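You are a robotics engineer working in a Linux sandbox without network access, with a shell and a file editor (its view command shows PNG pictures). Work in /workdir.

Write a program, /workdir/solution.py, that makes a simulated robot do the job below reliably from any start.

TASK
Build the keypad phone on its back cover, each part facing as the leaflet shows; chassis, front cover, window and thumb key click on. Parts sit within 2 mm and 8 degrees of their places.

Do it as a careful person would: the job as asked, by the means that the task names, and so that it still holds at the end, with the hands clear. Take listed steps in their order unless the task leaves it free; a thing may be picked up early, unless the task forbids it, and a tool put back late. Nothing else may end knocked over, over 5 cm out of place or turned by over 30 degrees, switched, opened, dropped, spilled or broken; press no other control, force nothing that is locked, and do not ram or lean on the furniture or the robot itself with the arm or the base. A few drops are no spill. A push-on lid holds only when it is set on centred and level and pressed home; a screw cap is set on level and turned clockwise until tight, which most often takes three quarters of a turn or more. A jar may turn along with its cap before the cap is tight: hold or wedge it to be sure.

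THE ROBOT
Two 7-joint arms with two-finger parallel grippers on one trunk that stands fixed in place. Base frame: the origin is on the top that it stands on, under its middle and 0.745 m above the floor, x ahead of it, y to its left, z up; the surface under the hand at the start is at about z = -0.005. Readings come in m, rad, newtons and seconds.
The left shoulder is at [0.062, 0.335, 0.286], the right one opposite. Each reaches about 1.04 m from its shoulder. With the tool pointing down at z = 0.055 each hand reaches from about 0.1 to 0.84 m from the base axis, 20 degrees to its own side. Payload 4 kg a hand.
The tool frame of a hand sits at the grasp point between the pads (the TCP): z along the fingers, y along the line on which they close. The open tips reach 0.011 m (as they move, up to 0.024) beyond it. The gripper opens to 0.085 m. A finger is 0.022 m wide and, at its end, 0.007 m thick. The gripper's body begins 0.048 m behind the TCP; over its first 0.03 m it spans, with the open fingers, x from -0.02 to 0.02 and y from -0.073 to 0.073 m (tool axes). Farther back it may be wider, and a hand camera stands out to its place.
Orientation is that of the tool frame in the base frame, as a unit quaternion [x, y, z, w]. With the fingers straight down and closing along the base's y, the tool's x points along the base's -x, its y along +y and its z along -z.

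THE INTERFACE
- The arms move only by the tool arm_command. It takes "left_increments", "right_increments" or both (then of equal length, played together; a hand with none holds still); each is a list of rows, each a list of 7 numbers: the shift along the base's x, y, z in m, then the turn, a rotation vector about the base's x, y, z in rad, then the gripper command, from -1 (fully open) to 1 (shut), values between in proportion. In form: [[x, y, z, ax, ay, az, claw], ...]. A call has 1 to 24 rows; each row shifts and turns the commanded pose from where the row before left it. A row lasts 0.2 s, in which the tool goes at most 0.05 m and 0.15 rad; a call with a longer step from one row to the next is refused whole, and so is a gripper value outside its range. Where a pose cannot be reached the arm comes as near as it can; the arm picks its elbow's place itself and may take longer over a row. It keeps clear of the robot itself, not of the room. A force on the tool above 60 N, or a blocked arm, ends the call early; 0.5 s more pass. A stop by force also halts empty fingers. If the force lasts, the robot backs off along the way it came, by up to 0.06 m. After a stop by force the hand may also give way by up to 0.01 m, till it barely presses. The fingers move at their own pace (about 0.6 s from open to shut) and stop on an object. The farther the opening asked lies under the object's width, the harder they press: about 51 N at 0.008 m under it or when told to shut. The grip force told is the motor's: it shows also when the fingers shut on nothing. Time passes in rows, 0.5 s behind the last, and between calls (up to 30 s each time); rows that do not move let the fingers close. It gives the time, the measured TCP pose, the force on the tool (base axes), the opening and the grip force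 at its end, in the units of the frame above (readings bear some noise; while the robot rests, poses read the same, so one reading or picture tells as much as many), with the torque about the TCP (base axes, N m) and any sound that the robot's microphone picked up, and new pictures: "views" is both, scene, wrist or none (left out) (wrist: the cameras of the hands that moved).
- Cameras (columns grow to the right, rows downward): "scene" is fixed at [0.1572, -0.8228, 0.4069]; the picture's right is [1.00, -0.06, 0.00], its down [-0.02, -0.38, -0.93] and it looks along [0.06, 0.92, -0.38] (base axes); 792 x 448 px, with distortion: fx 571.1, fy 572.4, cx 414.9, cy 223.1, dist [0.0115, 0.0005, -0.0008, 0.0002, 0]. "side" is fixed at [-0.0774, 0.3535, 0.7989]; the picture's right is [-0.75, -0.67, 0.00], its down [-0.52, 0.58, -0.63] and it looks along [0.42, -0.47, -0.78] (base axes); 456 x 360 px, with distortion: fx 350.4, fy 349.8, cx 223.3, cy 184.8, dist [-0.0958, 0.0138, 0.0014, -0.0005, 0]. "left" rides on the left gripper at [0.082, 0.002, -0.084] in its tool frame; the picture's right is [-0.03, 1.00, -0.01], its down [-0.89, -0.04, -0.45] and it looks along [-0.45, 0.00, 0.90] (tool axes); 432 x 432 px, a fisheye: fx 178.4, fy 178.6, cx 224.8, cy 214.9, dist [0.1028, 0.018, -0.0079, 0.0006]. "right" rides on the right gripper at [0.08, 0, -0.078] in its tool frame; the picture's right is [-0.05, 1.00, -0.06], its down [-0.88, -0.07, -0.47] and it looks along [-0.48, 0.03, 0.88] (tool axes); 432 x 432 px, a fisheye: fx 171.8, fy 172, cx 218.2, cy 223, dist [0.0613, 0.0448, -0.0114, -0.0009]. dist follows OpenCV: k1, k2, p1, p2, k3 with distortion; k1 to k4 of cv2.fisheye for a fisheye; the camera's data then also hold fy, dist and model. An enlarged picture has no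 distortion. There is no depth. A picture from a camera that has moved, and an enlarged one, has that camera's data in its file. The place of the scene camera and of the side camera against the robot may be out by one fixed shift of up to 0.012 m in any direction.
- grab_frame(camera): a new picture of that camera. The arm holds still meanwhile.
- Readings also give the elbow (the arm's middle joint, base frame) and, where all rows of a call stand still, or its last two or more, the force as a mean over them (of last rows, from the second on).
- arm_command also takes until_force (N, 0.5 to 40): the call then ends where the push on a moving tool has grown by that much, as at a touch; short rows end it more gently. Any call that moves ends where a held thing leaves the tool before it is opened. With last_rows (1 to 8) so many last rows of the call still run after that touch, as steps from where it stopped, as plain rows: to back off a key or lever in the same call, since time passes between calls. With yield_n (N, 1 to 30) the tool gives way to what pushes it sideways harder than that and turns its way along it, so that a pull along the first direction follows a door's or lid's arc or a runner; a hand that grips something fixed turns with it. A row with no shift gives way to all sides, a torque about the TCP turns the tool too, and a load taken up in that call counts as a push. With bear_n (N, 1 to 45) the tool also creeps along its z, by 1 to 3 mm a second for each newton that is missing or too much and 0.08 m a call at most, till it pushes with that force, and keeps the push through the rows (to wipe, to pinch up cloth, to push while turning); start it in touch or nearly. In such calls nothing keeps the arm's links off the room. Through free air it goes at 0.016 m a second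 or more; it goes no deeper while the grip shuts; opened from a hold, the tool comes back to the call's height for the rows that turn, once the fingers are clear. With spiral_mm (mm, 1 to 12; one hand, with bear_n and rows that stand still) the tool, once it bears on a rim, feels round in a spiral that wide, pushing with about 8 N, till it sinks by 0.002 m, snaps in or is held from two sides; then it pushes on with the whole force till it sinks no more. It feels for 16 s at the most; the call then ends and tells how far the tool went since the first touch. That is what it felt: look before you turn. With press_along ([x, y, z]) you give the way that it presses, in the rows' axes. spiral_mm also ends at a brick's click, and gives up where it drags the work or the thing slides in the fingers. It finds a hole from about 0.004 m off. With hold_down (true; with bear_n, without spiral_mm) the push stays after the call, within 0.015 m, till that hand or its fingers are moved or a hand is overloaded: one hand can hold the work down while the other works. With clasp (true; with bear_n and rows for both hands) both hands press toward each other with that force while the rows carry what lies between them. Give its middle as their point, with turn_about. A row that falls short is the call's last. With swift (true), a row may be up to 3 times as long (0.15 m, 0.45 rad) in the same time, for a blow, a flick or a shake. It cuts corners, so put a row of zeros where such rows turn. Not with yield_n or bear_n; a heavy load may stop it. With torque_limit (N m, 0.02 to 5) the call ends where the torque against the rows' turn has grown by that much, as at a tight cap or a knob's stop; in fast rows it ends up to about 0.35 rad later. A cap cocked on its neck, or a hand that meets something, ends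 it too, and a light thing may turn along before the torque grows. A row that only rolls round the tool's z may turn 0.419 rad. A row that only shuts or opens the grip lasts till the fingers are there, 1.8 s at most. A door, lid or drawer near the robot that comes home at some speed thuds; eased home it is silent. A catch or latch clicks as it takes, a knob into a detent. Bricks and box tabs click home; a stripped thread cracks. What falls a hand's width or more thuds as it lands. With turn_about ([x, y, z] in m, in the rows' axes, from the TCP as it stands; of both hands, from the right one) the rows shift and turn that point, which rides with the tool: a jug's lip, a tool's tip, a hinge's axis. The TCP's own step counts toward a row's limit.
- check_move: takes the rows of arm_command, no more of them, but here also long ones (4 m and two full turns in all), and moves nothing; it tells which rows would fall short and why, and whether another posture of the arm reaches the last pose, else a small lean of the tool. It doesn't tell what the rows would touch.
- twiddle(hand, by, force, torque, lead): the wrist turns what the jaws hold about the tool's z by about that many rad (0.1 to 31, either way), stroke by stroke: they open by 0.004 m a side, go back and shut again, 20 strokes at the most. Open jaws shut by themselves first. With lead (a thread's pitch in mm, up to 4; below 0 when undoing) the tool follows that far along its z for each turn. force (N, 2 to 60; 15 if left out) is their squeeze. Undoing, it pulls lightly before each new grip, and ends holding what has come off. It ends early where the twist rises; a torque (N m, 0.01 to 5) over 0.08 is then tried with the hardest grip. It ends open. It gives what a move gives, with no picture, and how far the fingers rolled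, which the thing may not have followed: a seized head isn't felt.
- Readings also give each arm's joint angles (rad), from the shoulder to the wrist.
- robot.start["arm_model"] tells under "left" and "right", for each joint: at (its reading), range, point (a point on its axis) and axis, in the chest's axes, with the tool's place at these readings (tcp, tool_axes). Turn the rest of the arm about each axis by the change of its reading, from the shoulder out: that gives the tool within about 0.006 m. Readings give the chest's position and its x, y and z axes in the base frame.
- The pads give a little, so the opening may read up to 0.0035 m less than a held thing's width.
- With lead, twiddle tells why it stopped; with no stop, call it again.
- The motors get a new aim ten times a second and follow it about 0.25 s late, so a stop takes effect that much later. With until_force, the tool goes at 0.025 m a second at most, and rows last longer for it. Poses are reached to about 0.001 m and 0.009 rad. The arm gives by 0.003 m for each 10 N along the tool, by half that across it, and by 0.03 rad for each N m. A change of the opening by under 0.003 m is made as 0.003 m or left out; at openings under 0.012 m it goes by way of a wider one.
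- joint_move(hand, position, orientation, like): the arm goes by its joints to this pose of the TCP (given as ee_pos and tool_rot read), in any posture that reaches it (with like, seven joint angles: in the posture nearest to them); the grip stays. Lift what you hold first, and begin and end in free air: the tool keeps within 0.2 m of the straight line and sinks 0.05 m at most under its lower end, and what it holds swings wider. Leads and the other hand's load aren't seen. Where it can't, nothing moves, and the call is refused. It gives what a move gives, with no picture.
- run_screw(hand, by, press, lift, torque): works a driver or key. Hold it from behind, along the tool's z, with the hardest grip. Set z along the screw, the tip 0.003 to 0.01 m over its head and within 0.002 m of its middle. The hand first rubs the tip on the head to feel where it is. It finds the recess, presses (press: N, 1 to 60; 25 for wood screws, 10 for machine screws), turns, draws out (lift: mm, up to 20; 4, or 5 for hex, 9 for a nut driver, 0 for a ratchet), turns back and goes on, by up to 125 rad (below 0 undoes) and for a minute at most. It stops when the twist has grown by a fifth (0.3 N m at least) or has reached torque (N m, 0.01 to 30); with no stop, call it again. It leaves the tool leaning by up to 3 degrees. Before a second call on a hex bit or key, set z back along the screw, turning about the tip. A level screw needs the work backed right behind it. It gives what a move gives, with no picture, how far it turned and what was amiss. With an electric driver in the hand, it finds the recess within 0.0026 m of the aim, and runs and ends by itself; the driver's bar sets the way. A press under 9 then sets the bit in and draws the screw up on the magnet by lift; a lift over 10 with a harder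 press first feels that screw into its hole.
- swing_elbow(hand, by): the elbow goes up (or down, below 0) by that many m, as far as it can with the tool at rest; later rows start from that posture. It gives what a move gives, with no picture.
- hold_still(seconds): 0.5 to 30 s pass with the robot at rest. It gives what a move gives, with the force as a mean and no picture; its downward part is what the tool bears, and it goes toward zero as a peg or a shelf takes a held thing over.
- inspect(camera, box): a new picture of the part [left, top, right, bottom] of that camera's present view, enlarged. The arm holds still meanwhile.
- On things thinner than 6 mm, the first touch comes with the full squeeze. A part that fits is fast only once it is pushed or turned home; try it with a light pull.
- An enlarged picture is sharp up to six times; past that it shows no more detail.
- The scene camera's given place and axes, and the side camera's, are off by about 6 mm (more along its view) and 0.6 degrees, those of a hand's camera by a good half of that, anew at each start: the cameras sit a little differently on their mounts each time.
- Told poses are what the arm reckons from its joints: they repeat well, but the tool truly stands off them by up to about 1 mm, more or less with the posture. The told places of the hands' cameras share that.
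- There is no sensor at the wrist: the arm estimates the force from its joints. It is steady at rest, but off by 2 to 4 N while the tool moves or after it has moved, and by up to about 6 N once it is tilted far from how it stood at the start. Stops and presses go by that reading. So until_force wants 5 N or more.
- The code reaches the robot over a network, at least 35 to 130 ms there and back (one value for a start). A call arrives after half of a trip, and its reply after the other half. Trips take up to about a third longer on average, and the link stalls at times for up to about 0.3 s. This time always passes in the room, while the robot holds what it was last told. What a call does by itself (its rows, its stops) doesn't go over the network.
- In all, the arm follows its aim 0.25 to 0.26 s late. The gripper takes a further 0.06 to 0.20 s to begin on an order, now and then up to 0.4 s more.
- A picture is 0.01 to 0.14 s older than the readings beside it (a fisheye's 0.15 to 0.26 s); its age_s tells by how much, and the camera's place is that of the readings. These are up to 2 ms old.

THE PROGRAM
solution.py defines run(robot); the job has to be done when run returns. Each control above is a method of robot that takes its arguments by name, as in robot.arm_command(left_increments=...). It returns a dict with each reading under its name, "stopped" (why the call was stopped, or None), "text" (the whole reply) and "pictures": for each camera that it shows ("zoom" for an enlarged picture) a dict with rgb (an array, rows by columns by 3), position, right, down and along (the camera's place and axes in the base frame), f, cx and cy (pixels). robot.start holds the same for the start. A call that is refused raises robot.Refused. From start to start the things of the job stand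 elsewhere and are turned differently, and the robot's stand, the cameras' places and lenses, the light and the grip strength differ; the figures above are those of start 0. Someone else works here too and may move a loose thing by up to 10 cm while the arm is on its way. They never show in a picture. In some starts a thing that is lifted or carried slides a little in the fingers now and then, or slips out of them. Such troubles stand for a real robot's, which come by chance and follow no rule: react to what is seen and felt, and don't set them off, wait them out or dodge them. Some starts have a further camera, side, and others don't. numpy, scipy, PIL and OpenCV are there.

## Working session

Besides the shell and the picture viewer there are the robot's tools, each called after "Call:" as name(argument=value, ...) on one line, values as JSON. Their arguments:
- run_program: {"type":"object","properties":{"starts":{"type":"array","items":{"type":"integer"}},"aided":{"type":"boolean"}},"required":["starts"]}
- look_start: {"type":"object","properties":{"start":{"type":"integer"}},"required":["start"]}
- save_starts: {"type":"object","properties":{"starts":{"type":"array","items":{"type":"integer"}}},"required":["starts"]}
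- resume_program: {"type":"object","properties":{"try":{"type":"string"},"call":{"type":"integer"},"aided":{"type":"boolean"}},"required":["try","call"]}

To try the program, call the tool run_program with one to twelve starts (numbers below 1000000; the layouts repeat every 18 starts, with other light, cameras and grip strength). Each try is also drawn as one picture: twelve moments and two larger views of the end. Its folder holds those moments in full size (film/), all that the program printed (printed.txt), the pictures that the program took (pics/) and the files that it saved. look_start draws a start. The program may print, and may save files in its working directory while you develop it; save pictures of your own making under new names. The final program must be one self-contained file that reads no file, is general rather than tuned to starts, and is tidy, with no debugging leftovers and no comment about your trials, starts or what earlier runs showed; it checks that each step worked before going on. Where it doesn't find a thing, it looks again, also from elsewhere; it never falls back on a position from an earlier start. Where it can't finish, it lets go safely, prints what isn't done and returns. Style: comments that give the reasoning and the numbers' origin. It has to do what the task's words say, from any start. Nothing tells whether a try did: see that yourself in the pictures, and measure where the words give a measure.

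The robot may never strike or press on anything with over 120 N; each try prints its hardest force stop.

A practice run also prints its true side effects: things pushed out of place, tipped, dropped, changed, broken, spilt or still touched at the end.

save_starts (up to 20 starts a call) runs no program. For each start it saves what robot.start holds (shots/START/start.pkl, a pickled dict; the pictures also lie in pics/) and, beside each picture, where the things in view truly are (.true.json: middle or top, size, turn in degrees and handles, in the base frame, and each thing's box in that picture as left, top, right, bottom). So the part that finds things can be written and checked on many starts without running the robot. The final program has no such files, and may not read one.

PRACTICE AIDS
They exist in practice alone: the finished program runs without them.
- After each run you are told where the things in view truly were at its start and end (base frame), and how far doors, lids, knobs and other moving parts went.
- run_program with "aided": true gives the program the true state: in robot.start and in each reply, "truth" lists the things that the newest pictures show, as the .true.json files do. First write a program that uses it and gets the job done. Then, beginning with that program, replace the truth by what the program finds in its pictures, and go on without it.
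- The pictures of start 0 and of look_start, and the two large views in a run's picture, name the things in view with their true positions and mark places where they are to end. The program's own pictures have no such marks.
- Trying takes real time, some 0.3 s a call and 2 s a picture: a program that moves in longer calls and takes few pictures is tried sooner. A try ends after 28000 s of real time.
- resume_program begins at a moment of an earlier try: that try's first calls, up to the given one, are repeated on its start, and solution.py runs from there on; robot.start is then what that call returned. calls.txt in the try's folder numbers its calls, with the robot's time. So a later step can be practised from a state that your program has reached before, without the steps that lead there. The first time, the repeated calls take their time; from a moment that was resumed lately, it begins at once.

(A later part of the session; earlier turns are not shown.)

```bash
cd /workdir && cat dev/src/70_build.py; cat dev/debug.py
```

```text
# ------------------------------------------------------------------ building

SQUEEZE = 3.0      # mm under a part's width: 16 to 30 N; a harder grip only rides up more
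HOVER = 9.0        # mm over the seat: clear of the tallest guides, the chassis's pins
TRIES = 16         # for each part; setting it aside or turning it over takes one

# How far a part's edges are from where they belong, at most, and which of its points stands highest.
Offset = namedtuple("Offset", "sideways up highest")


class Builder(Bench):
    """Takes the parts one by one in the leaflet's order and fits them."""

    def __init__(self, robot):
        super().__init__(robot)
        self.held = None            # (name, grasp) while a part is in the fingers
        self.bad_grasps = []        # tool poses at which the present part was not got
        self.rejected = False       # whether the present part lies by its seat and would not go home

    def seat(self, name):
        return self.phone @ shift(*self.scale * np.array(PARTS[name].seat))

    def seat_tools(self, name, hold, start, arm=None):
        """(cost, tool pose) for each way round that puts a held part in its seat, the best first."""
        # Across the phone, a finger does not fit between the buzzer and the earpiece.
        seat = self.seat(name) @ turn(z=np.pi / 2 * (name == "buzzer"))
        tools = [seat @ turn(z=spin) @ inv(hold) for spin in (0, np.pi)[:1 + (PARTS[name].period < 360)]]
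        care = 1.0 if seems_symmetric(name) else 0.05
        return sorted(((self.awkwardness(tool, arm) + care * abs(wrap(yaw(tool) - yaw(start))), tool) for tool in tools),
                      key=lambda option: option[0])

    def options(self, name, pose, arm, relief=None):
        """The grasps of a part, the best first, with the costs of reaching and of what is in the fingers' way."""
        found = []
        for grasp in grasps(name, self.shapes[name], pose, self.scale):
            tool, cost = grasp.tool, grasp.cost + self.awkwardness(grasp.tool, arm)
            if grasp.purpose == "seat":
                cost += self.seat_tools(name, grasp.hold, tool, arm)[0][0]
            if relief:
                points = apply(tool, finger_points(grasp.width, grasp.room))
                clash = np.maximum(relief(points) - points[:, 2], 0)
                cost += 1.5 * min(clash.max(), 5) + 10 * np.mean(clash > grasp.spare)
            cost += sum(3 for bad in self.bad_grasps
                        if norm(bad[:3, 3] - tool[:3, 3]) < 3 and abs(bad[:3, 1] @ tool[:3, 1]) > 0.9)
            found.append(grasp._replace(cost=cost))
        return sorted(found, key=lambda grasp: grasp.cost)

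    def choose_arm(self, name, pose):
        def cost(arm):
            # If the robot stands askew, one shoulder is near the wall behind the leaflet and its elbow can swing into it.
            forward = max(0, apply(inv(self.axes), arm.shoulder)[0] + 40)
            return self.options(name, pose, arm)[0].cost + 0.8 * (arm is not self.arm) + 8 * self.refusals[arm] + 0.07 * forward

        return min(self.arms, key=cost)

    def carry_height(self, name, tool, hold):
        """The tool's height at which a held part and the fingers pass 8 mm over everything on the bench."""
        shape = self.shapes[name]
        tops = [self.floor + max(self.built.height, 22), *(apply(pose, other.points)[:, 2].max() for other, pose in self.loose(name))]
        return max(tops) + 8 + tool[2, 3] - apply(tool @ hold, shape.points)[:, 2].min()

    def holding(self):
        """The pads give 0.5 mm on a part; without one the fingers close on to their aim."""
        return self.held is not None and abs(self.arm.gap - self.held[1].width) < 1.6

    def reach_down(self, grasp, away):
        """Bring the open fingers down beside a part. If the ground stops them early they bear on it, so as not to ride up."""
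        arm = self.arm
        arm.follow(inv(away) @ arm.aim, pace=4, until_force=14)
        arm.move(arm.aim, rest=1)
        for _ in range(3):
            high = arm.pose[2, 3] - grasp.tool[2, 3]
            if high > grasp.spare + 0.6:
                raise Trouble("the fingers stand on something")
            if high > 0.4:
                arm.move(shift(z=-1) @ arm.aim)

    def pick(self, name, pose, views):
        arm, shape = self.arm, self.shapes[name]
        options = self.options(name, pose, arm, self.relief(name, pose, views))
        away = shift(*20 * resting(shape, pose)[0][:3, 2])
        refused = []
        for grasp in options:
            if grasp.cost > options[0].cost + 7 * (1 + self.refusals[arm]) or len(refused) > 20:
                raise self.no_way("grip it")
            arm.opening = grasp.width + 2 * grasp.room
            if all(norm(rotvec(inv(tool) @ grasp.tool)) > 0.1 for tool in refused):
                if self.travel(away @ grasp.tool, then=[grasp.tool]):
                    break
                refused.append(grasp.tool)
        else:
            raise self.no_way("grip it")
        note(" grasp %.1f" % grasp.cost, grasp.purpose, "room", grasp.room, "hold", grasp.hold[:3, 3], "yaw,lean", np.degrees([yaw(grasp.tool), np.pi - tilt(grasp.tool)]))  #DEV

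        arm.servo(away @ grasp.tool, 0.6)
        view = arm.zoom(ring(apply(pose, shape.middle), shape.radius + 8))
        seen, share = fit([view], shape, pose, [1, 1, 0.1, 0.003, 0.003, 0.03])
        note("  there %.2f" % share, six(inv(pose) @ seen), tag(name, [view], seen))  #DEV
        if share < 0.22 or norm(seen[:3, 3] - pose[:3, 3]) > 2.5:
            self.misses.append(pose[:3, 3])
            raise Trouble("it has been moved")
        try:
            self.reach_down(grasp, away)
            # The closing fingers centre the part and square it.
            hold = shift(*(inv(arm.pose) @ grasp.tool)[:3, 3] * (1, 0, 1)) @ grasp.hold
            self.held = name, grasp._replace(hold=hold)
            arm.set_opening(grasp.width - SQUEEZE)
            note("  grip %.1f of %.1f" % (arm.gap, grasp.width), six(inv(grasp.tool) @ arm.pose), arm.force)  #DEV
            if not self.holding():
                raise Trouble(f"the fingers closed to {arm.gap:.1f} mm instead of {grasp.width:.1f}")
        except Trouble:
            self.held = None
            self.bad_grasps.append(grasp.tool)
            self.misses.append(pose[:3, 3])      # it may have been something else
            arm.set_opening(grasp.width + 2 * grasp.room)
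            raise
        self.rejected = arm.snapped = False
        arm.follow(shift(*away[:3, 3] / 3) @ arm.aim, pace=4)
        arm.rise(self.carry_height(name, arm.aim, hold), pace=8)

    def lower(self, goal, lag):
        """Straight down until the tool stays `lag` mm behind its aim (2.3 N a mm), then ease off.

        It aims little deeper than the goal, in case the part is gone.
        """
        arm = self.arm
        top, start = arm.aim, arm.pose[2, 3]
        for depth in np.round(start - goal[2, 3]) + np.arange(-3, lag + 3, 2):
            arm.follow(shift(z=-depth) @ top, pace=2, rest=1)
            behind = depth - (start - arm.pose[2, 3])
            if behind >= lag or not self.holding():
                break
        note("  lower", arm.pose[:3, 3] - goal[:3, 3], "behind %.1f" % behind, arm.force, "gap %.1f" % arm.gap)  #DEV
        arm.follow(shift(z=max(0, np.round(behind - 1))) @ arm.aim, pace=2, rest=1)

    def let_go(self):
        """Open by 2 mm a side, which is what the seats leave, and draw the fingers back."""
        arm, (name, grasp) = self.arm, self.held
        self.guesses[name] = [(1.0, arm.pose @ grasp.hold)]
        self.misses, self.bad_grasps, self.held = [], [], None
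        arm.set_opening(grasp.width + 4)
        arm.follow(shift(z=8) @ arm.aim @ shift(z=-8), pace=4)

    def set_aside(self):
        """Lay the held part on a free spot of the mat: level and the right way round, or tipped toward its underside."""
        arm, (name, grasp) = self.arm, self.held
        shape = self.shapes[name]
        if grasp.purpose == "turn":
            # At 57 degrees the hand still clears the mat, and a box on its side is well past its tipping point.
            attitude, need = self.axes @ DOWN @ turn(y=1.0), 50
        else:
            frame, _ = resting(shape, grasp.tool @ grasp.hold)
            attitude, need = inv(frame) @ grasp.tool, shape.radius + 16
            top = (attitude @ grasp.hold)[:3, 2]
            attitude = (self.phone if abs(top[2]) > 0.5 else self.axes @ turn(z=np.pi - np.arctan2(top[1], top[0]))) @ attitude
        spots, room = self.free_spots[:, :2], self.free_spots[:, 2]
        for other, pose in self.loose(but=name):
            room = np.minimum(room, outside(other.body, apply(inv(pose), np.c_[spots, 0 * room + pose[2, 3]])))
        costs = np.maximum(need - room, 0) + 0.01 * norm(spots - self.phone[:2, 3]) + 0.005 * norm(spots - arm.aim[:2, 3])
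        options = []
        for spin in np.radians(range(-150, 181, 30)):
            tool = placed(turn(z=spin) @ attitude, (0, 0, 0))
            lowest = min(apply(tool @ grasp.hold, shape.points)[:, 2].min(), apply(tool, finger_points(grasp.width, 2))[:, 2].min())
            tool = shift(*-apply(tool @ grasp.hold, shape.middle)[:2], self.phone[2, 3] - lowest) @ tool
            for k in np.argsort(costs)[:30]:
                goal = shift(*spots[k]) @ tool
                options.append((costs[k] + self.awkwardness(goal) + (0.5 + 4 * seems_symmetric(name)) * abs(spin), goal))
        refused = []
        for _, goal in sorted(options, key=lambda option: option[0]):
            if any(norm(tool[:3, 3] - goal[:3, 3]) < 60 and abs(wrap(yaw(tool) - yaw(goal))) < 0.1 for tool in refused):
                continue
            if self.travel(shift(z=HOVER) @ goal, self.carry_height(name, arm.aim, grasp.hold), then=[goal]):
                note(" aside", goal[:3, 3], np.degrees(yaw(goal)), arm.joints)  #DEV
                self.lower(goal, 1.5)
                return self.let_go()
            refused.append(goal)
        raise Trouble("there is no way to a free spot")

    def look_in_hand(self):
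        """Measure how the part sits in the fingers; tells whether it has slid."""
        arm, (name, grasp) = self.arm, self.held
        shape = self.shapes[name]
        if not self.holding():
            raise Trouble("it has slipped out")
        view = arm.zoom(ring(apply(arm.pose @ grasp.hold, shape.middle), shape.radius + 6))
        score, hold, slid = held_pose(view, shape, grasp.hold, [(self.built, self.phone)])
        tag(name, [view], view.tool @ hold)  #DEV
        # One picture does not tell how deep a small part has slid.
        if score < 0.15 or slid and shape.small:
            raise Trouble("it has slid in the fingers")
        self.held = name, grasp._replace(hold=hold)
        return slid

    def place(self):
        """Carry the held part over its seat, measure both from there, and set it in."""
        arm, (name, grasp) = self.arm, self.held
        height = self.carry_height(name, arm.aim, grasp.hold)
        if not any(self.travel(placed(tool, [*tool[:2, 3], max(height, tool[2, 3] + HOVER)]), height, then=[tool])
                   for _, tool in self.seat_tools(name, grasp.hold, arm.aim)):
            self.refusals[arm] += 1
            raise Trouble(f"the {arm.side} arm finds no way to the seat")
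        self.look_in_hand()
        # The phone has play in its stops, and one camera place for part and phone cancels the arm's errors.
        view = arm.zoom(ring(apply(self.phone, (0, 0, 10)), 65))
        hidden = [(self.shapes[name], view.tool @ self.held[1].hold)]
        phone, share = fit([view], self.built, self.phone, [0.6, 0.6, 0.1, 0.002, 0.002, 0.01], hidden, 2)
        note("  phone %.2f" % share, six(inv(self.phone) @ phone), tag(tuple(self.seated), [view], phone))  #DEV
        if share > 0.2:
            self.phones[arm] = phone
        for _ in range(3):
            tools = [tool for _, tool in self.seat_tools(name, self.held[1].hold, arm.aim)]
            goal = min(tools, key=lambda tool: norm(rotvec(inv(arm.aim) @ tool)))
            arm.move(shift(z=HOVER) @ goal, pace=8)
            arm.servo(shift(z=HOVER) @ goal, (0.5, 0.5, 1.2))
            if not self.look_in_hand():
                break
        with contextlib.suppress(Trouble):      # a part that snaps on may be drawn out of the fingers
            if name == "battery":
                # Fingers that open below the back cover's rim wedge in it and lift it out of its stops.
                tips = apply(arm.pose, finger_points(grasp.width, 2))[:, 2].min()
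                rim = self.phone[2, 3] + self.shapes["back cover"].height
                arm.move(shift(z=np.round(rim + 1.3 - tips)) @ arm.aim, pace=2)
            else:
                self.lower(goal, 3.5)      # 8 N take it down the seat's lead-in
            note("  lower end", arm.pose[:3, 3] - goal[:3, 3], arm.force)  #DEV
        self.let_go()

    def press(self, name, force, off_centre=(0, 0)):
        """Push on a part with shut fingers, in steps of 7 N, until it clicks or bears `force`."""
        arm = self.arm
        arm.rise(self.floor + 65)
        arm.opening = 0.0
        spot = self.seat(name) @ shift(*off_centre) @ shift(*self.scale * np.array(PARTS[name].press) + tip_reach(0) * UP)
        tools = sorted((spot @ turn(z=spin) @ DOWN for spin in np.pi / 2 * np.array([1, -1])), key=self.awkwardness)
        if not any(self.travel(shift(z=6) @ tool, then=[tool]) for tool in tools):
            raise self.no_way("press it")
        top, idle, aim = arm.aim, arm.force, shift(z=-4) @ arm.aim
        try:
            for _ in range(12):
                push = arm.force - idle
                propped = norm(push) > 10 and arm.pose[2, 3] > spot[2, 3] + 2.5      # too high to be in its seat
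                if arm.snapped or propped or norm(push) > force - 2:
                    break
                # The arm sags sideways as it presses; 0.15 mm for each newton takes that out.
                aim = shift(*0.15 * push[:2], -np.clip((force - norm(push)) / 2.3, 1, 3)) @ aim
                arm.follow(aim, pace=2, rest=1)
            note("  press", arm.pose[:3, 3] - spot[:3, 3], arm.force - idle, arm.snapped)  #DEV
        finally:
            arm.follow(top, shift(z=10) @ top, pace=6)

    def offsets(self, names):
        """Look at the phone: how far each of these parts is from its seat."""
        views = self.look_at(apply(self.phone, (0, 0, 10)), 66 * self.scale)
        on_phone = list(dict.fromkeys(self.seated + names))
        phone, share = fit(views, assembly(on_phone, self.scale), self.phone, [1, 1, 0.2, 0.002, 0.002, 0.025], radius=3)
        note("  look phone %.2f" % share, six(inv(self.phone) @ phone), tag(tuple(on_phone), views, phone))  #DEV
        if share > 0.2:
            self.phones[self.arm] = placed(turn(z=heading(phone)), [*phone[:2, 3], self.phone[2, 3]])
        found = {}
        for name in names:
            shape, seat = self.shapes[name], phone @ inv(self.phone) @ self.seat(name)
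            rest = [(assembly([other for other in on_phone if other != name], self.scale), phone)]
            lean = 1.5 / shape.radius
            score, pose = judge(views, shape, seat, [1.5] * 3 + [lean, lean, 0.001 if shape.round else 0.08], rest, 3.5)
            moves = apply(pose, shape.points) - apply(seat, shape.points)
            sideways = norm(moves[:, :2]).max() if score > 0.2 else np.inf
            found[name] = Offset(sideways, moves[:, 2].max(), shape.points[moves[:, 2].argmax(), :2])
            note("   off", name, "%.2f" % score, six(inv(seat) @ pose), np.array(found[name][:2]))  #DEV
        return found

    def uncovered(self):
        """The small parts that lie loose in their seats with nothing over them yet."""
        since_click = itertools.takewhile(lambda name: not PARTS[name].clicks, self.seated[:0:-1])
        return [name for name in since_click if name != "board"]

    def note_strays(self, found):
        """Parts that have been knocked out of their seats count as missing again."""
        for name, offset in found.items():
            if max(offset.sideways, offset.up) > 2.2:
                print(f"{name}: it has left its seat")
                self.guesses[name] = [(1.0, self.seat(name))]
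                self.seated.remove(name)
        self.built = assembly(self.seated, self.scale)

    def secure(self, name):
        """See that a part just set in is home, pressing it if need be, and that its neighbours still are."""
        arm, clicks = self.arm, PARTS[name].clicks
        for pressed in (False, True):
            found = self.offsets([name] if clicks else [name, *self.uncovered()])
            offset = found.pop(name)
            # A seat's lead-in is 1.1 mm wide and its lips are at least 1.8 mm high; short of a click, parts stand 1 mm high.
            home = max(offset.sideways, offset.up) < 1.7
            if (arm.snapped or pressed and home and offset.up < 0.3) if clicks else home:
                break
            if pressed or offset.sideways > 2.2:
                self.rejected = True
                raise Trouble("it is not in its seat")
            if clicks:
                self.press(name, 52)      # a click takes up to 42 N, and the arm stops at 60
            else:
                self.press(name, 12, 0.4 * offset.highest)
        self.seated.append(name)
        self.note_strays(found)
        self.misses, self.bad_grasps, self.refusals, arm.snapped = [], [], Counter(), False

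    def fit_part(self, name):
        note("==", name)  #DEV
        pose, views = self.find(name, self.choose_arm)
        blocked = self.rejected and name in ("chassis", "front cover")
        # A part that was dropped over its seat may have fallen right in.
        if self.rejected or norm(pose[:3, 3] - self.seat(name)[:3, 3]) > 2.5 or tilt(pose) > 0.3:
            self.pick(name, pose, views)
            if blocked or self.held[1].purpose != "seat":
                self.set_aside()
                if blocked:      # something under the shell may have been in its way
                    self.note_strays(self.offsets(self.uncovered()))
                return
            self.place()
        self.secure(name)

    def free_hand(self):
        """After trouble: lay a part that is still held on the mat, or note where it fell."""
        if self.holding():
            try:
                return self.set_aside()
            except (Trouble, self.robot.Refused) as trouble:
                print(f"while setting it aside: {trouble}")
        if self.holding():      # no better place is left than straight below
            with contextlib.suppress(Trouble):
                self.arm.follow(shift(z=self.floor + 20 - self.arm.aim[2, 3]) @ self.arm.aim, pace=3, until_force=8)
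            self.let_go()
        elif self.held:
            name, grasp = self.held
            self.guesses[name] = [(1.0, self.arm.pose @ grasp.hold)]
            self.misses, self.bad_grasps, self.held = [], [], None

    def attempt(self, label, step, *arguments):
        """Run a step; if it goes wrong, say why and get the hand free. Tells whether it went through."""
        try:
            step(*arguments)
            return True
        except (Trouble, self.robot.Refused, ValueError) as trouble:      # the last: a picture with nothing to fit
            print(f"{label}: {trouble}")
            if isinstance(trouble, ValueError): import traceback; note(traceback.format_exc())  #DEV
            note("TROUBLE", label, trouble)  #DEV
            with contextlib.suppress(Trouble, self.robot.Refused):
                self.free_hand()
            return False

    def prepare(self, arm):
        self.use(arm)
        if not self.guesses:
            self.find_cover()

    def build(self):
        for arm in self.arms * 2:      # twice, as one arm may be in the other's way at first
            self.attempt("parking", arm.park)
        # Both cameras are calibrated while the back cover is still bare.
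        for arm in self.arms * 3:
            if arm not in self.phones or not self.guesses:
                self.attempt("back cover", self.prepare, arm)
        tries = Counter()
        while self.guesses and self.missing() and tries[self.missing()[0]] < TRIES:
            name = self.missing()[0]
            tries[name] += 1
            self.attempt(name, self.fit_part, name)


def run(robot):
    builder = Builder(robot)
    try:
        builder.build()
    finally:
        dump(builder)  #DEV
        if builder.arm:
            builder.attempt("letting go", builder.free_hand)
            builder.attempt("parking", builder.arm.park)
    print("Not fitted: " + ", ".join(builder.missing()) if builder.missing() else "The phone is built.")


import pickle as _pickle, time as _time
_log=[None]; _views=[]; _tags=[]; _t0=_time.time()
np.set_printoptions(precision=2,suppress=True,linewidth=200)
def note(*a):
    if _log[0] is None: _log[0]=open('log.txt','w',1)
    print(*a,*(['t=%d'%(_time.time()-_t0),'@%d'%_n[0]] if a[0]=='==' else ['@%d'%_n[0]] if a[0]=='TROUBLE' or a[0].startswith(('  grip','  lower')) else []),file=_log[0])
def six(p): return np.round(np.r_[p[:3,3],np.degrees(rotvec(p))],1)
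def keep(v): v.index=len(_views); _views.append(v)
def tag(name,views,pose): _tags.append((name,[v.index for v in views],pose)); return '#%d'%(len(_tags)-1)
def dump(b):
    _pickle.dump(dict(views=[{k:x for k,x in v.__dict__.items() if k!='rgb'} for v in _views],tags=_tags,scale=b.scale,phones={a.side:p for a,p in b.phones.items()},axes=b.axes,mat_bounds=b.mat_bounds,mats={a.side:p for a,p in b.mat_colours.items()}),open('meta.pkl','wb'))
    note('==','end')
import re as _re
class _Spy:
    def __init__(s,r): s.r=r; s.f=open('trace.txt','w',1); s.n=0; s.start=r.start; s.Refused=r.Refused
    def __getattr__(s,name):
        fn=getattr(s.r,name)
        def call(**k):
            s.n+=1; _n[0]=s.n; rep=fn(**k)
            if name in('arm_command','joint_move','hold_still','swing_elbow'):
                side=k.get('hand') or ('left' if 'left_increments' in k else 'right'); rows=np.array(k.get(side+'_increments',[[0]*7]))
                extra=[l for l in rep['text'].split('\n') if not _re.match(r'(time_s|left_|right_|chest|truth)',l)]
                print(s.n,name[:3],side[0],len(rows),np.round(rows[:,:3].sum(0)*1000,1),np.round(np.degrees(rows[:,3:6].sum(0)),1),'%.1f'%((1-rows[-1,6])*42.5),{a:b for a,b in k.items() if 'incr' not in a and name[0]=='a'} or '',
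                      '->',np.round(1000*np.array(rep[side+'_ee_pos']),1),np.array(rep[side+'_ft_force']),'%.1f'%(1000*rep[side+'_finger_gap']),rep[side+'_grip_force'],'t',rep['time_s'],'|',np.array(rep[side+'_joint angles']),' '.join(extra)[:200],file=s.f)
            return rep
        return call
_n=[0]; _run=run
def run(robot): _run(_Spy(robot))
```

```bash
cd /workdir && cat dev/src/15_shape.py dev/src/20_view.py dev/src/30_fit.py
```

```text
def seems_symmetric(name):
    """Such a part may yet have a right way round, so it is turned no more than it has to be."""
    return 0 < PARTS[name].period < 360


def tip_reach(gap):
    """How far the fingertips stand beyond the TCP: they swing on 57.5 mm links,
    from 10.6 mm when open to 23.8 mm when shut."""
    return np.sqrt(57.5 ** 2 - (gap / 2 - 5.6) ** 2) - 33.4


# One finger in its own axes: x outward from the gripping face, y from the tip toward the palm,
# z toward the camera. The short pieces stand for the tip's rounded corners.
FINGER = [box("pad", 5, 32.3, -11, 11, 4.1, 21.15), box("rubber", 1.5, 32.3, -11, 11, 0.85, 21.15),
          box("pad", 5, 4, -10, 10, 4.1, 4.05), box("rubber", 1.5, 4, -10, 10, 0.85, 4.05),
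          box("unseen", 6.5, 3, -9, 7, 3.35, 1.5), box("unseen", 14, 30, -8, 8, 13.6, 25)]

# Typical look of each material in the hand cameras.
RGB = {"yellow": (178, 130, 30), "black": (52, 52, 54), "orange": (180, 98, 35), "steel": (145, 146, 147),
       "blue": (52, 72, 150), "gold": (190, 160, 60), "red": (148, 42, 45), "green": (48, 108, 60),
       "glass": (39, 41, 42), "grey": (80, 84, 85), "white": (170, 168, 164), "clear": (84, 96, 100),
       "brass": (125, 95, 25), "rubber": (28, 28, 30), "pad": (98, 96, 93), "unseen": (30, 30, 30),
       "brown": (72, 60, 33), "ground": (85, 130, 155)}
GLARE = {"yellow": [(230, 170, 35), (225, 205, 65)], "gold": [(250, 230, 95), (255, 250, 160), (255, 250, 205)],
         "blue": [(140, 150, 215)], "steel": [(205, 205, 205), (255, 255, 255)]}
MATERIALS = list(RGB)
GROUND, UNSEEN = MATERIALS.index("ground"), MATERIALS.index("unseen")
PALETTE = np.array(list(RGB.values()), float)

Hits = namedtuple("Hits", "depth material upright face")


def outside(slab, points):
    """Distance of points from a slab's outline, seen from above; negative inside."""
    beyond = np.abs(points[..., :2] - (slab.x, slab.y)) - (slab.w / 2 - slab.r, slab.h / 2 - slab.r)
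    return norm(np.maximum(beyond, 0)) + np.minimum(beyond.max(-1), 0) - slab.r


def outline(slab):
    """Points along a slab's outline, with their outward normals."""
    half = np.array([slab.w, slab.h]) / 2 - slab.r
    spacing = np.clip((slab.w + slab.h) / 30, 0.7, 2.0) * (1.5 if slab.kind == "mark" else 1)
    points, normals = [], []
    corners = half * [(1, 1), (-1, 1), (-1, -1), (1, -1)]
    for k in range(4):
        count = int(round(norm(corners[k] - corners[k - 1]) / spacing))
        bend = int(round(slab.r * np.pi / 2 / spacing))
        stops = [(corners[k - 1] + (corners[k] - corners[k - 1]) * (i + 0.5) / count, k) for i in range(count)]
        stops += [(corners[k], k + (i + 0.5) / bend) for i in range(bend)]
        for centre, quarter in stops:
            normals.append([np.cos(quarter * np.pi / 2), np.sin(quarter * np.pi / 2), 0])
            points.append([*(centre + (slab.x, slab.y)), 0] + slab.r * np.array(normals[-1]))
    return np.reshape(points, (-1, 3)), np.reshape(normals, (-1, 3))


class Shape:
    """Slabs at their true size: their edges, and what a ray meets first."""

    def __init__(self, slabs, scale=1.0):
        self.slabs = [Slab(s.colour, *(scale * np.array(s[1:-1], float)), s.kind) for s in slabs]
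        self.body = self.slabs[0]
        self.height = max(s.z1 for s in self.slabs)
        self.radius = np.hypot(self.body.w / 2 - self.body.r, self.body.h / 2 - self.body.r) + self.body.r
        self.middle = np.array([self.body.x, self.body.y, self.height / 2])
        self.round = self.body.r > 0.49 * self.body.w
        self.small = self.radius < 15
        rims = []
        for slab in self.slabs:
            points, normals = outline(slab)
            for z, cap in ((slab.z1, 1), (slab.z0, -1))[:1 if slab.kind == "mark" else 2]:
                cap = cap if slab.kind == "solid" else 0
                rims.append(np.c_[points + (0, 0, z), normals, np.cross(normals, UP), np.full(len(points), cap)])
        if self.small and not self.round:      # it may lie on its side, where its corners make half of the outline
            for x, y, z in itertools.product((-1, 1), (-1, 1), np.arange(1, self.height - 0.5, 0.7)):
                corner = np.array([x, y]) * (np.array([self.body.w, self.body.h]) / 2 - 0.2 * self.body.r)
                rims.append([[*corner, z, x, y, 0, *UP, 0]])
        rims = np.concatenate(rims)
        self.points, self.normals, self.tangents, self.caps = rims[:, :3], rims[:, 3:6], rims[:, 6:9], rims[:, 9]

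    @staticmethod
    def span(slab, origins, rays):
        """Where rays enter and leave a slab, and whether they do so by its sides."""
        count = 4 if slab.r == 0 else 8 if slab.r < 1.6 else 32
        angles = np.arange(count) * 2 * np.pi / count
        sides = np.stack([np.cos(angles), np.sin(angles), 0 * angles], axis=1)
        reach = np.abs(sides) @ (slab.w / 2 - slab.r, slab.h / 2 - slab.r, 0) + slab.r + sides @ (slab.x, slab.y, 0)
        planes = np.vstack([sides, (0, 0, 1), (0, 0, -1)]).T
        rate = rays @ planes
        rate[rate == 0] = 1e-12
        depth = (np.r_[reach, slab.z1, -slab.z0] - origins @ planes) / rate
        entries, exits = np.where(rate < 0, depth, -np.inf), np.where(rate > 0, depth, np.inf)
        near, far = entries.max(1), exits.min(1)
        miss = near >= far
        near[miss] = far[miss] = np.inf
        return near, far, entries.argmax(1) < count, exits.argmin(1) < count

    def cast(self, origins, rays):
        spans = {i: self.span(s, origins, rays) for i, s in enumerate(self.slabs) if s.kind != "mark"}
        depth, face = np.full(len(rays), np.inf), np.full(len(rays), -1)
        upright = np.zeros(len(rays), bool)
        for i, (near, far, near_side, far_side) in spans.items():
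            at, side = (near, near_side) if self.slabs[i].kind == "solid" else (far, far_side)
            filled = np.zeros(len(rays), bool)
            for j, (start, end, _, _) in spans.items():
                filled[(start < at + 0.01) & (at + 0.01 < end)] = self.slabs[j].kind == "solid"
            first = filled & (at < depth)
            depth[first], face[first], upright[first] = at[first], i, side[first]
        flat = np.flatnonzero((face >= 0) & ~upright)
        spots = np.broadcast_to(origins, rays.shape)[flat] + rays[flat] * depth[flat, None]
        for i, slab in enumerate(self.slabs):
            if slab.kind == "mark":
                face[flat[(np.abs(spots[:, 2] - slab.z1) < 0.6) & (outside(slab, spots) < 0)]] = i
        materials = np.array([MATERIALS.index(s.colour) for s in self.slabs] + [GROUND])
        return Hits(depth, materials[face], upright, face)


def cast(things, origins, rays):
    """What rays meet first among (shape, pose) pairs; faces of later things count from 100 up."""
    best = None
    for k, (shape, pose) in enumerate(things):
        back = inv(pose)
        hits = shape.cast(apply(back, origins), rays @ back[:3, :3].T)
        hits = hits._replace(face=hits.face + 100 * k)
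        best = hits if best is None else Hits(*(np.where(hits.depth < best.depth, a, b) for a, b in zip(hits, best)))
    return best


def paint(hits, ground=RGB["ground"]):
    """The colours to expect; the light comes from above, so sides are darker."""
    colours = PALETTE[hits.material] * np.where(hits.upright, 0.55, 1)[:, None]
    return np.where((hits.material == GROUND)[:, None], ground, colours)


FINGER_SHAPE = Shape(FINGER)
LINKAGE_SHAPE = Shape([box("unseen", 44, 150, -60, 0)])


def finger_poses(gap):
    """The fingers in the tool frame; one is the other's mirror image."""
    return [np.array([[0, 0, 1, 0], [sign, 0, 0, sign * gap / 2], [0, -1, 0, tip_reach(gap)], [0, 0, 0, 1]])
            for sign in (1, -1)]


def hand_things(view):
    """The fingers and their linkage, which hide part of a hand camera's picture."""
    return [*[(FINGER_SHAPE, view.tool @ pose) for pose in finger_poses(view.gap)],
            (LINKAGE_SHAPE, view.tool @ shift(z=tip_reach(view.gap) - 38))]


# ------------------------------------------------------------------ pictures

def balanced(rgb, gains):
    """A picture with each colour scaled by its gain; clipped highlights stay white."""
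    curves = [np.interp(np.arange(256), (0, 220, 255), (0, min(220 * gain, 255), 255)) for gain in gains]
    return cv2.LUT(rgb, np.round(np.dstack(curves)).astype(np.uint8))


class View:
    """A picture with its lens and the camera's pose (x right, y down, z along)."""

    def __init__(self, picture, arm=None):
        self.rgb = np.asarray(picture["rgb"], np.uint8)
        self.focal = np.array([picture["f"], picture.get("fy", picture["f"])], float)
        self.centre = np.array([picture["cx"], picture["cy"]], float)
        self.fisheye = np.array(picture["dist"]) if picture.get("model") == "fisheye" else None
        axes = np.stack([picture["right"], picture["down"], picture["along"]], axis=1)
        self.told = shift(*1000 * np.array(picture["position"]))
        self.told[:3, :3] = Rotation.from_matrix(axes).as_matrix()
        self.pose = self.told
        if arm:
            self.rgb = balanced(self.rgb, arm.gains)
            self.pose = self.told @ arm.camera_fix
            # The camera's axes are told with one more digit than the tool's.
            self.tool = self.told @ inv(arm.mount)
            self.gap = arm.gap

    def pixels(self, local):
        """Where points given in the camera's axes fall in the picture."""
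        side, depth = local[..., :2], local[..., 2:]
        if self.fisheye is None:
            return side / np.maximum(depth, 1e-3) * self.focal + self.centre
        angle = np.arctan2(norm(side)[..., None], depth)
        angle = angle * np.polyval([*self.fisheye[::-1], 1], np.minimum(angle, 1.5) ** 2)
        return unit(side) * angle * self.focal + self.centre

    def project(self, points):
        return self.pixels(apply(inv(self.pose), points))

    def rays(self, pixels):
        """Lines of sight of an enlarged picture's pixels, in the base axes."""
        side = (pixels - self.centre) / self.focal
        return unit(np.concatenate([side, np.ones_like(side[..., :1])], axis=-1)) @ self.pose[:3, :3].T

    def covers(self, pixels, margin=0):
        size = np.array(self.rgb.shape[1::-1])
        return np.all((pixels >= margin) & (pixels <= size - 1 - margin), axis=-1)


# ------------------------------------------------------------------ fitting shapes to pictures

def sample(image, pixels):
    """The image's values at pixel positions; the leading axes are kept."""
    if not pixels.size:
        return np.zeros(pixels.shape[:-1] + image.shape[2:], image.dtype)
    flat = np.asarray(pixels, np.float32).reshape(len(pixels), -1, 2)
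    values = cv2.remap(image, flat, None, cv2.INTER_LINEAR, borderMode=cv2.BORDER_REPLICATE)
    return values.reshape(pixels.shape[:-1] + image.shape[2:])


class Edges:
    """The edges of a posed shape that one picture should show."""

    def __init__(self, view, shape, pose, others=()):
        self.view, self.middle = view, apply(pose, shape.middle)
        eye = view.pose[:3, 3]
        sight = apply(inv(pose), eye) - shape.points
        pixels = view.project(apply(pose, shape.points))
        facing = (shape.caps * sight[:, 2] >= 0) | ((sight * shape.normals).sum(1) > 0)
        keep = facing & view.covers(pixels, 4)
        points, pixels = shape.points[keep], pixels[keep]
        along = unit(view.project(apply(pose, points + 0.1 * shape.tangents[keep])) - pixels)
        across = along[:, ::-1] * (1, -1)
        self.zoom = view.focal[0] / max(apply(inv(view.pose), self.middle)[2], 30)      # px per mm

        # A ray 0.25 mm to either side tells what lies there and whether something is in front.
        things = [(shape, pose), *others]
        before, after = (cast(things, eye, view.rays(pixels + k * self.zoom * across)) for k in (-0.25, 0.25))
        nearest = np.minimum(before.depth, after.depth) - norm(apply(pose, points) - eye)
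        step = paint(after) - paint(before)
        keep = (np.abs(nearest) < 1.5) & (norm(step) > 1) & (before.material != UNSEEN) & (after.material != UNSEEN)
        self.points, self.pixels, self.across = points[keep], pixels[keep], across[keep]
        self.step = unit(step[keep])
        self.materials = before.material[keep], after.material[keep]
        # A crease between faces of one colour shows only by shading, and an edge
        # at a side face lies in shadow or mirrors the mat: both count for less.
        sided = np.where(before.depth < after.depth, before.upright, after.upright) & (
            np.abs(np.minimum(before.depth, 1e4) - np.minimum(after.depth, 1e4)) > 1.5)
        self.trust = np.where(before.material == after.material, 0.4, np.where(sided, 0.5, 1.0))[keep]

    def sweep(self, radius):
        """How well the edges meet the picture's at each shift up to `radius` mm, as a function of the shift in pixels."""
        shrink = min(1.0, 2.5 / self.zoom)      # 0.4 mm a pixel forgives a slightly wrong shape
        image = cv2.resize(self.view.rgb, None, fx=shrink, fy=shrink, interpolation=cv2.INTER_AREA)
        image = cv2.GaussianBlur(image.astype(np.float32), (0, 0), 1.0)
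        reach = int(radius * self.zoom * shrink) + 1
        slopes = np.concatenate([cv2.Sobel(image, -1, *order) / 8 for order in ((1, 0), (0, 1))], axis=2)
        slopes /= (norm(slopes) + 0.04 * (image.mean(2) + 30))[..., None]
        slopes = np.pad(slopes, ((reach, reach + 2), (reach, reach + 2), (0, 0)))
        votes = np.zeros((2 * reach + 1,) * 2, np.float32)
        spots = np.round((self.pixels + 0.5) * shrink - 0.5).astype(int)
        for (u, v), across, step, trust in zip(spots, self.across, self.step, self.trust):
            votes += slopes[v:v + 2 * reach + 1, u:u + 2 * reach + 1] @ np.outer(across, trust * step).astype(np.float32).ravel()
        return lambda moved: sample(votes / max(self.trust.sum(), 1), moved * shrink + reach)

    def search(self, radius):
        """Find the four likeliest steps in the picture within `radius` mm across each edge point."""
        reach = int(radius * self.zoom) + 6
        offsets = np.arange(-reach, reach + 1.0)
        lines = self.pixels[:, None] + offsets[:, None] * self.across[:, None]
        along = (self.across[:, ::-1] * (1, -1))[:, None]
        image = self.view.rgb.astype(np.float32)
        profile = sum(sample(image, lines + k * along) for k in (-1.5, -0.5, 0.5, 1.5)) / 4
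        slope = cv2.filter2D(profile, -1, np.array([[-0.1, -0.4, -0.5, 0, 0.5, 0.4, 0.1]]), borderType=cv2.BORDER_REPLICATE)
        size = norm(slope)
        contrast = size / (profile.mean(2) + 30)
        agreement = np.clip((unit(slope) * self.step[:, None]).sum(2) + 0.3, 0, 1)
        weight = contrast ** 2 / (contrast ** 2 + 0.15 ** 2) * (0.3 + 0.7 * agreement)
        left, middle, right = size[:, :-2], size[:, 1:-1], size[:, 2:]
        weight = weight[:, 1:-1] * ((middle >= left) & (middle > right))
        offsets = offsets[1:-1] + 0.5 * (left - right) / np.minimum(left + right - 2 * middle, -1e-6)
        best = np.argsort(-weight, axis=1)[:, :4]
        self.offsets, self.weights = (np.take_along_axis(a, best, 1) for a in (offsets, weight))
        self.offsets = np.clip(self.offsets, -reach, reach)
        return self

    def travel(self, local):
        """How many pixels each edge point moves across itself when the shape stands at `local`."""
        return ((self.view.pixels(apply(local, self.points)) - self.pixels) * self.across).sum(1)


def settle(edges, place, start, spread, firmness, blur, seeds):
    """Move the parameters until the edges lie on steps in the pictures.

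    place(x) gives each shape's pose in its camera. Every point is drawn softly to its
    candidate steps while the range shrinks from `blur` mm to about a pixel; several
    seeds, scattered by `spread`, guard against settling on a neighbouring edge.
    `firmness` is one over the standard deviation that each parameter has about zero.
    Returns the parameters and, for each set of edges, the share that found a step.
    """
    def travel(x):
        return np.concatenate([e.travel(local) for e, local in zip(edges, place(x))])

    base = travel(start)
    rates = np.stack([travel(start + 1e-4 * axis) - base for axis in np.eye(len(start))], axis=1) / 1e-4
    offsets = np.concatenate([e.offsets for e in edges]) - base[:, None]
    weights, trust = np.concatenate([e.weights for e in edges]), np.concatenate([e.trust for e in edges])
    zoom = np.concatenate([np.full(len(e.points), e.zoom) for e in edges])
    moves = np.random.default_rng(0).normal(size=(seeds, len(start))) * spread
    moves[0] = 0
    for width in np.geomspace(blur, 0.1, 9):
        width = np.hypot(width * zoom, 0.6)[:, None]
        misses = offsets - (moves @ rates.T)[..., None]
        pulls = weights * np.exp(-0.5 * (misses / width) ** 2)
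        # Neighbouring points share their errors, so about ten of them count as one.
        share = trust / (pulls.sum(2) + 0.15) / (10 * width[:, 0] ** 2)
        stiffness = (rates.T * (share * pulls.sum(2))[:, None]) @ rates + np.diag(firmness ** 2)
        push = (share * (pulls * misses).sum(2)) @ rates - (start + moves) * firmness ** 2
        moves = moves + np.linalg.solve(stiffness, push[..., None])[..., 0]
    found = pulls.max(2) * trust
    best = np.argmax(found.sum(1) - (((start + moves) * firmness) ** 2).sum(1))
    ends = np.cumsum([len(e.points) for e in edges])[:-1]
    return start + moves[best], [f.sum() / e.trust.sum() for f, e in zip(np.split(found[best], ends), edges)]


def fit(views, shape, pose, leeway, others=(), radius=2.5, axes=np.eye(4)):
    """The pose near `pose` at which the shape's edges fit the pictures, and the share that fit.

    leeway: how far the pose may be off, as six standard deviations along and about
    the given axes, about the shape's middle.
    """
    middle = placed(axes, apply(pose, shape.middle))

    def posed(x):
        return middle @ nudge(x) @ inv(middle) @ pose

    # The arm misjudges its own place a little differently in each posture (0.15 mm between near ones).
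    extra = 3 * (len(views) - 1)
    firmness = 1 / np.r_[leeway, [0.15] * extra]
    spread = np.r_[np.minimum(leeway, [radius / 2.5] * 3 + [radius / 2.5 / shape.radius] * 3), [0] * extra]

    def place(x):
        drifts = np.vstack([np.zeros(3), x[6:].reshape(-1, 3)])
        return [inv(view.pose) @ shift(*drift) @ posed(x) for view, drift in zip(views, drifts - drifts.mean(0))]

    x = np.zeros(6 + extra)
    for reach, blur, seeds in ((radius, radius / 4, 16), (1.2, 0.3, 1), (0.6, 0.15, 1)):
        edges = [Edges(view, shape, posed(x), [*others, *hand_things(view)]) for view in views]
        if min(len(e.points) for e in edges) < 12:
            return pose, 0.0
        x, shares = settle([e.search(reach) for e in edges], place, x, spread, firmness, blur, seeds)
    return posed(x), float(np.mean(shares))


def best_shift(edges, reach, axes=np.eye(4)):
    """The shift, up to `reach` mm along each of the axes, at which edges meet their pictures best; also how well."""
    steps = [np.linspace(-r, r, 2 * int(min(2 * r, 28)) + 1) for r in reach]
    shifts = np.stack(np.meshgrid(*steps), axis=-1) @ axes[:3, :3].T
    votes = np.mean([e.sweep(norm(reach))(e.view.project(e.middle + shifts) - e.view.project(e.middle))
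                     for e in edges], axis=0)
    return shifts.reshape(-1, 3)[votes.argmax()], votes.max()


def align(views, shape, pose, reach, others=(), axes=np.eye(4)):
    edges = [Edges(view, shape, pose, [*others, *hand_things(view)]) for view in views]
    moved, vote = best_shift(edges, reach, axes)
    return shift(*moved) @ pose, vote
```

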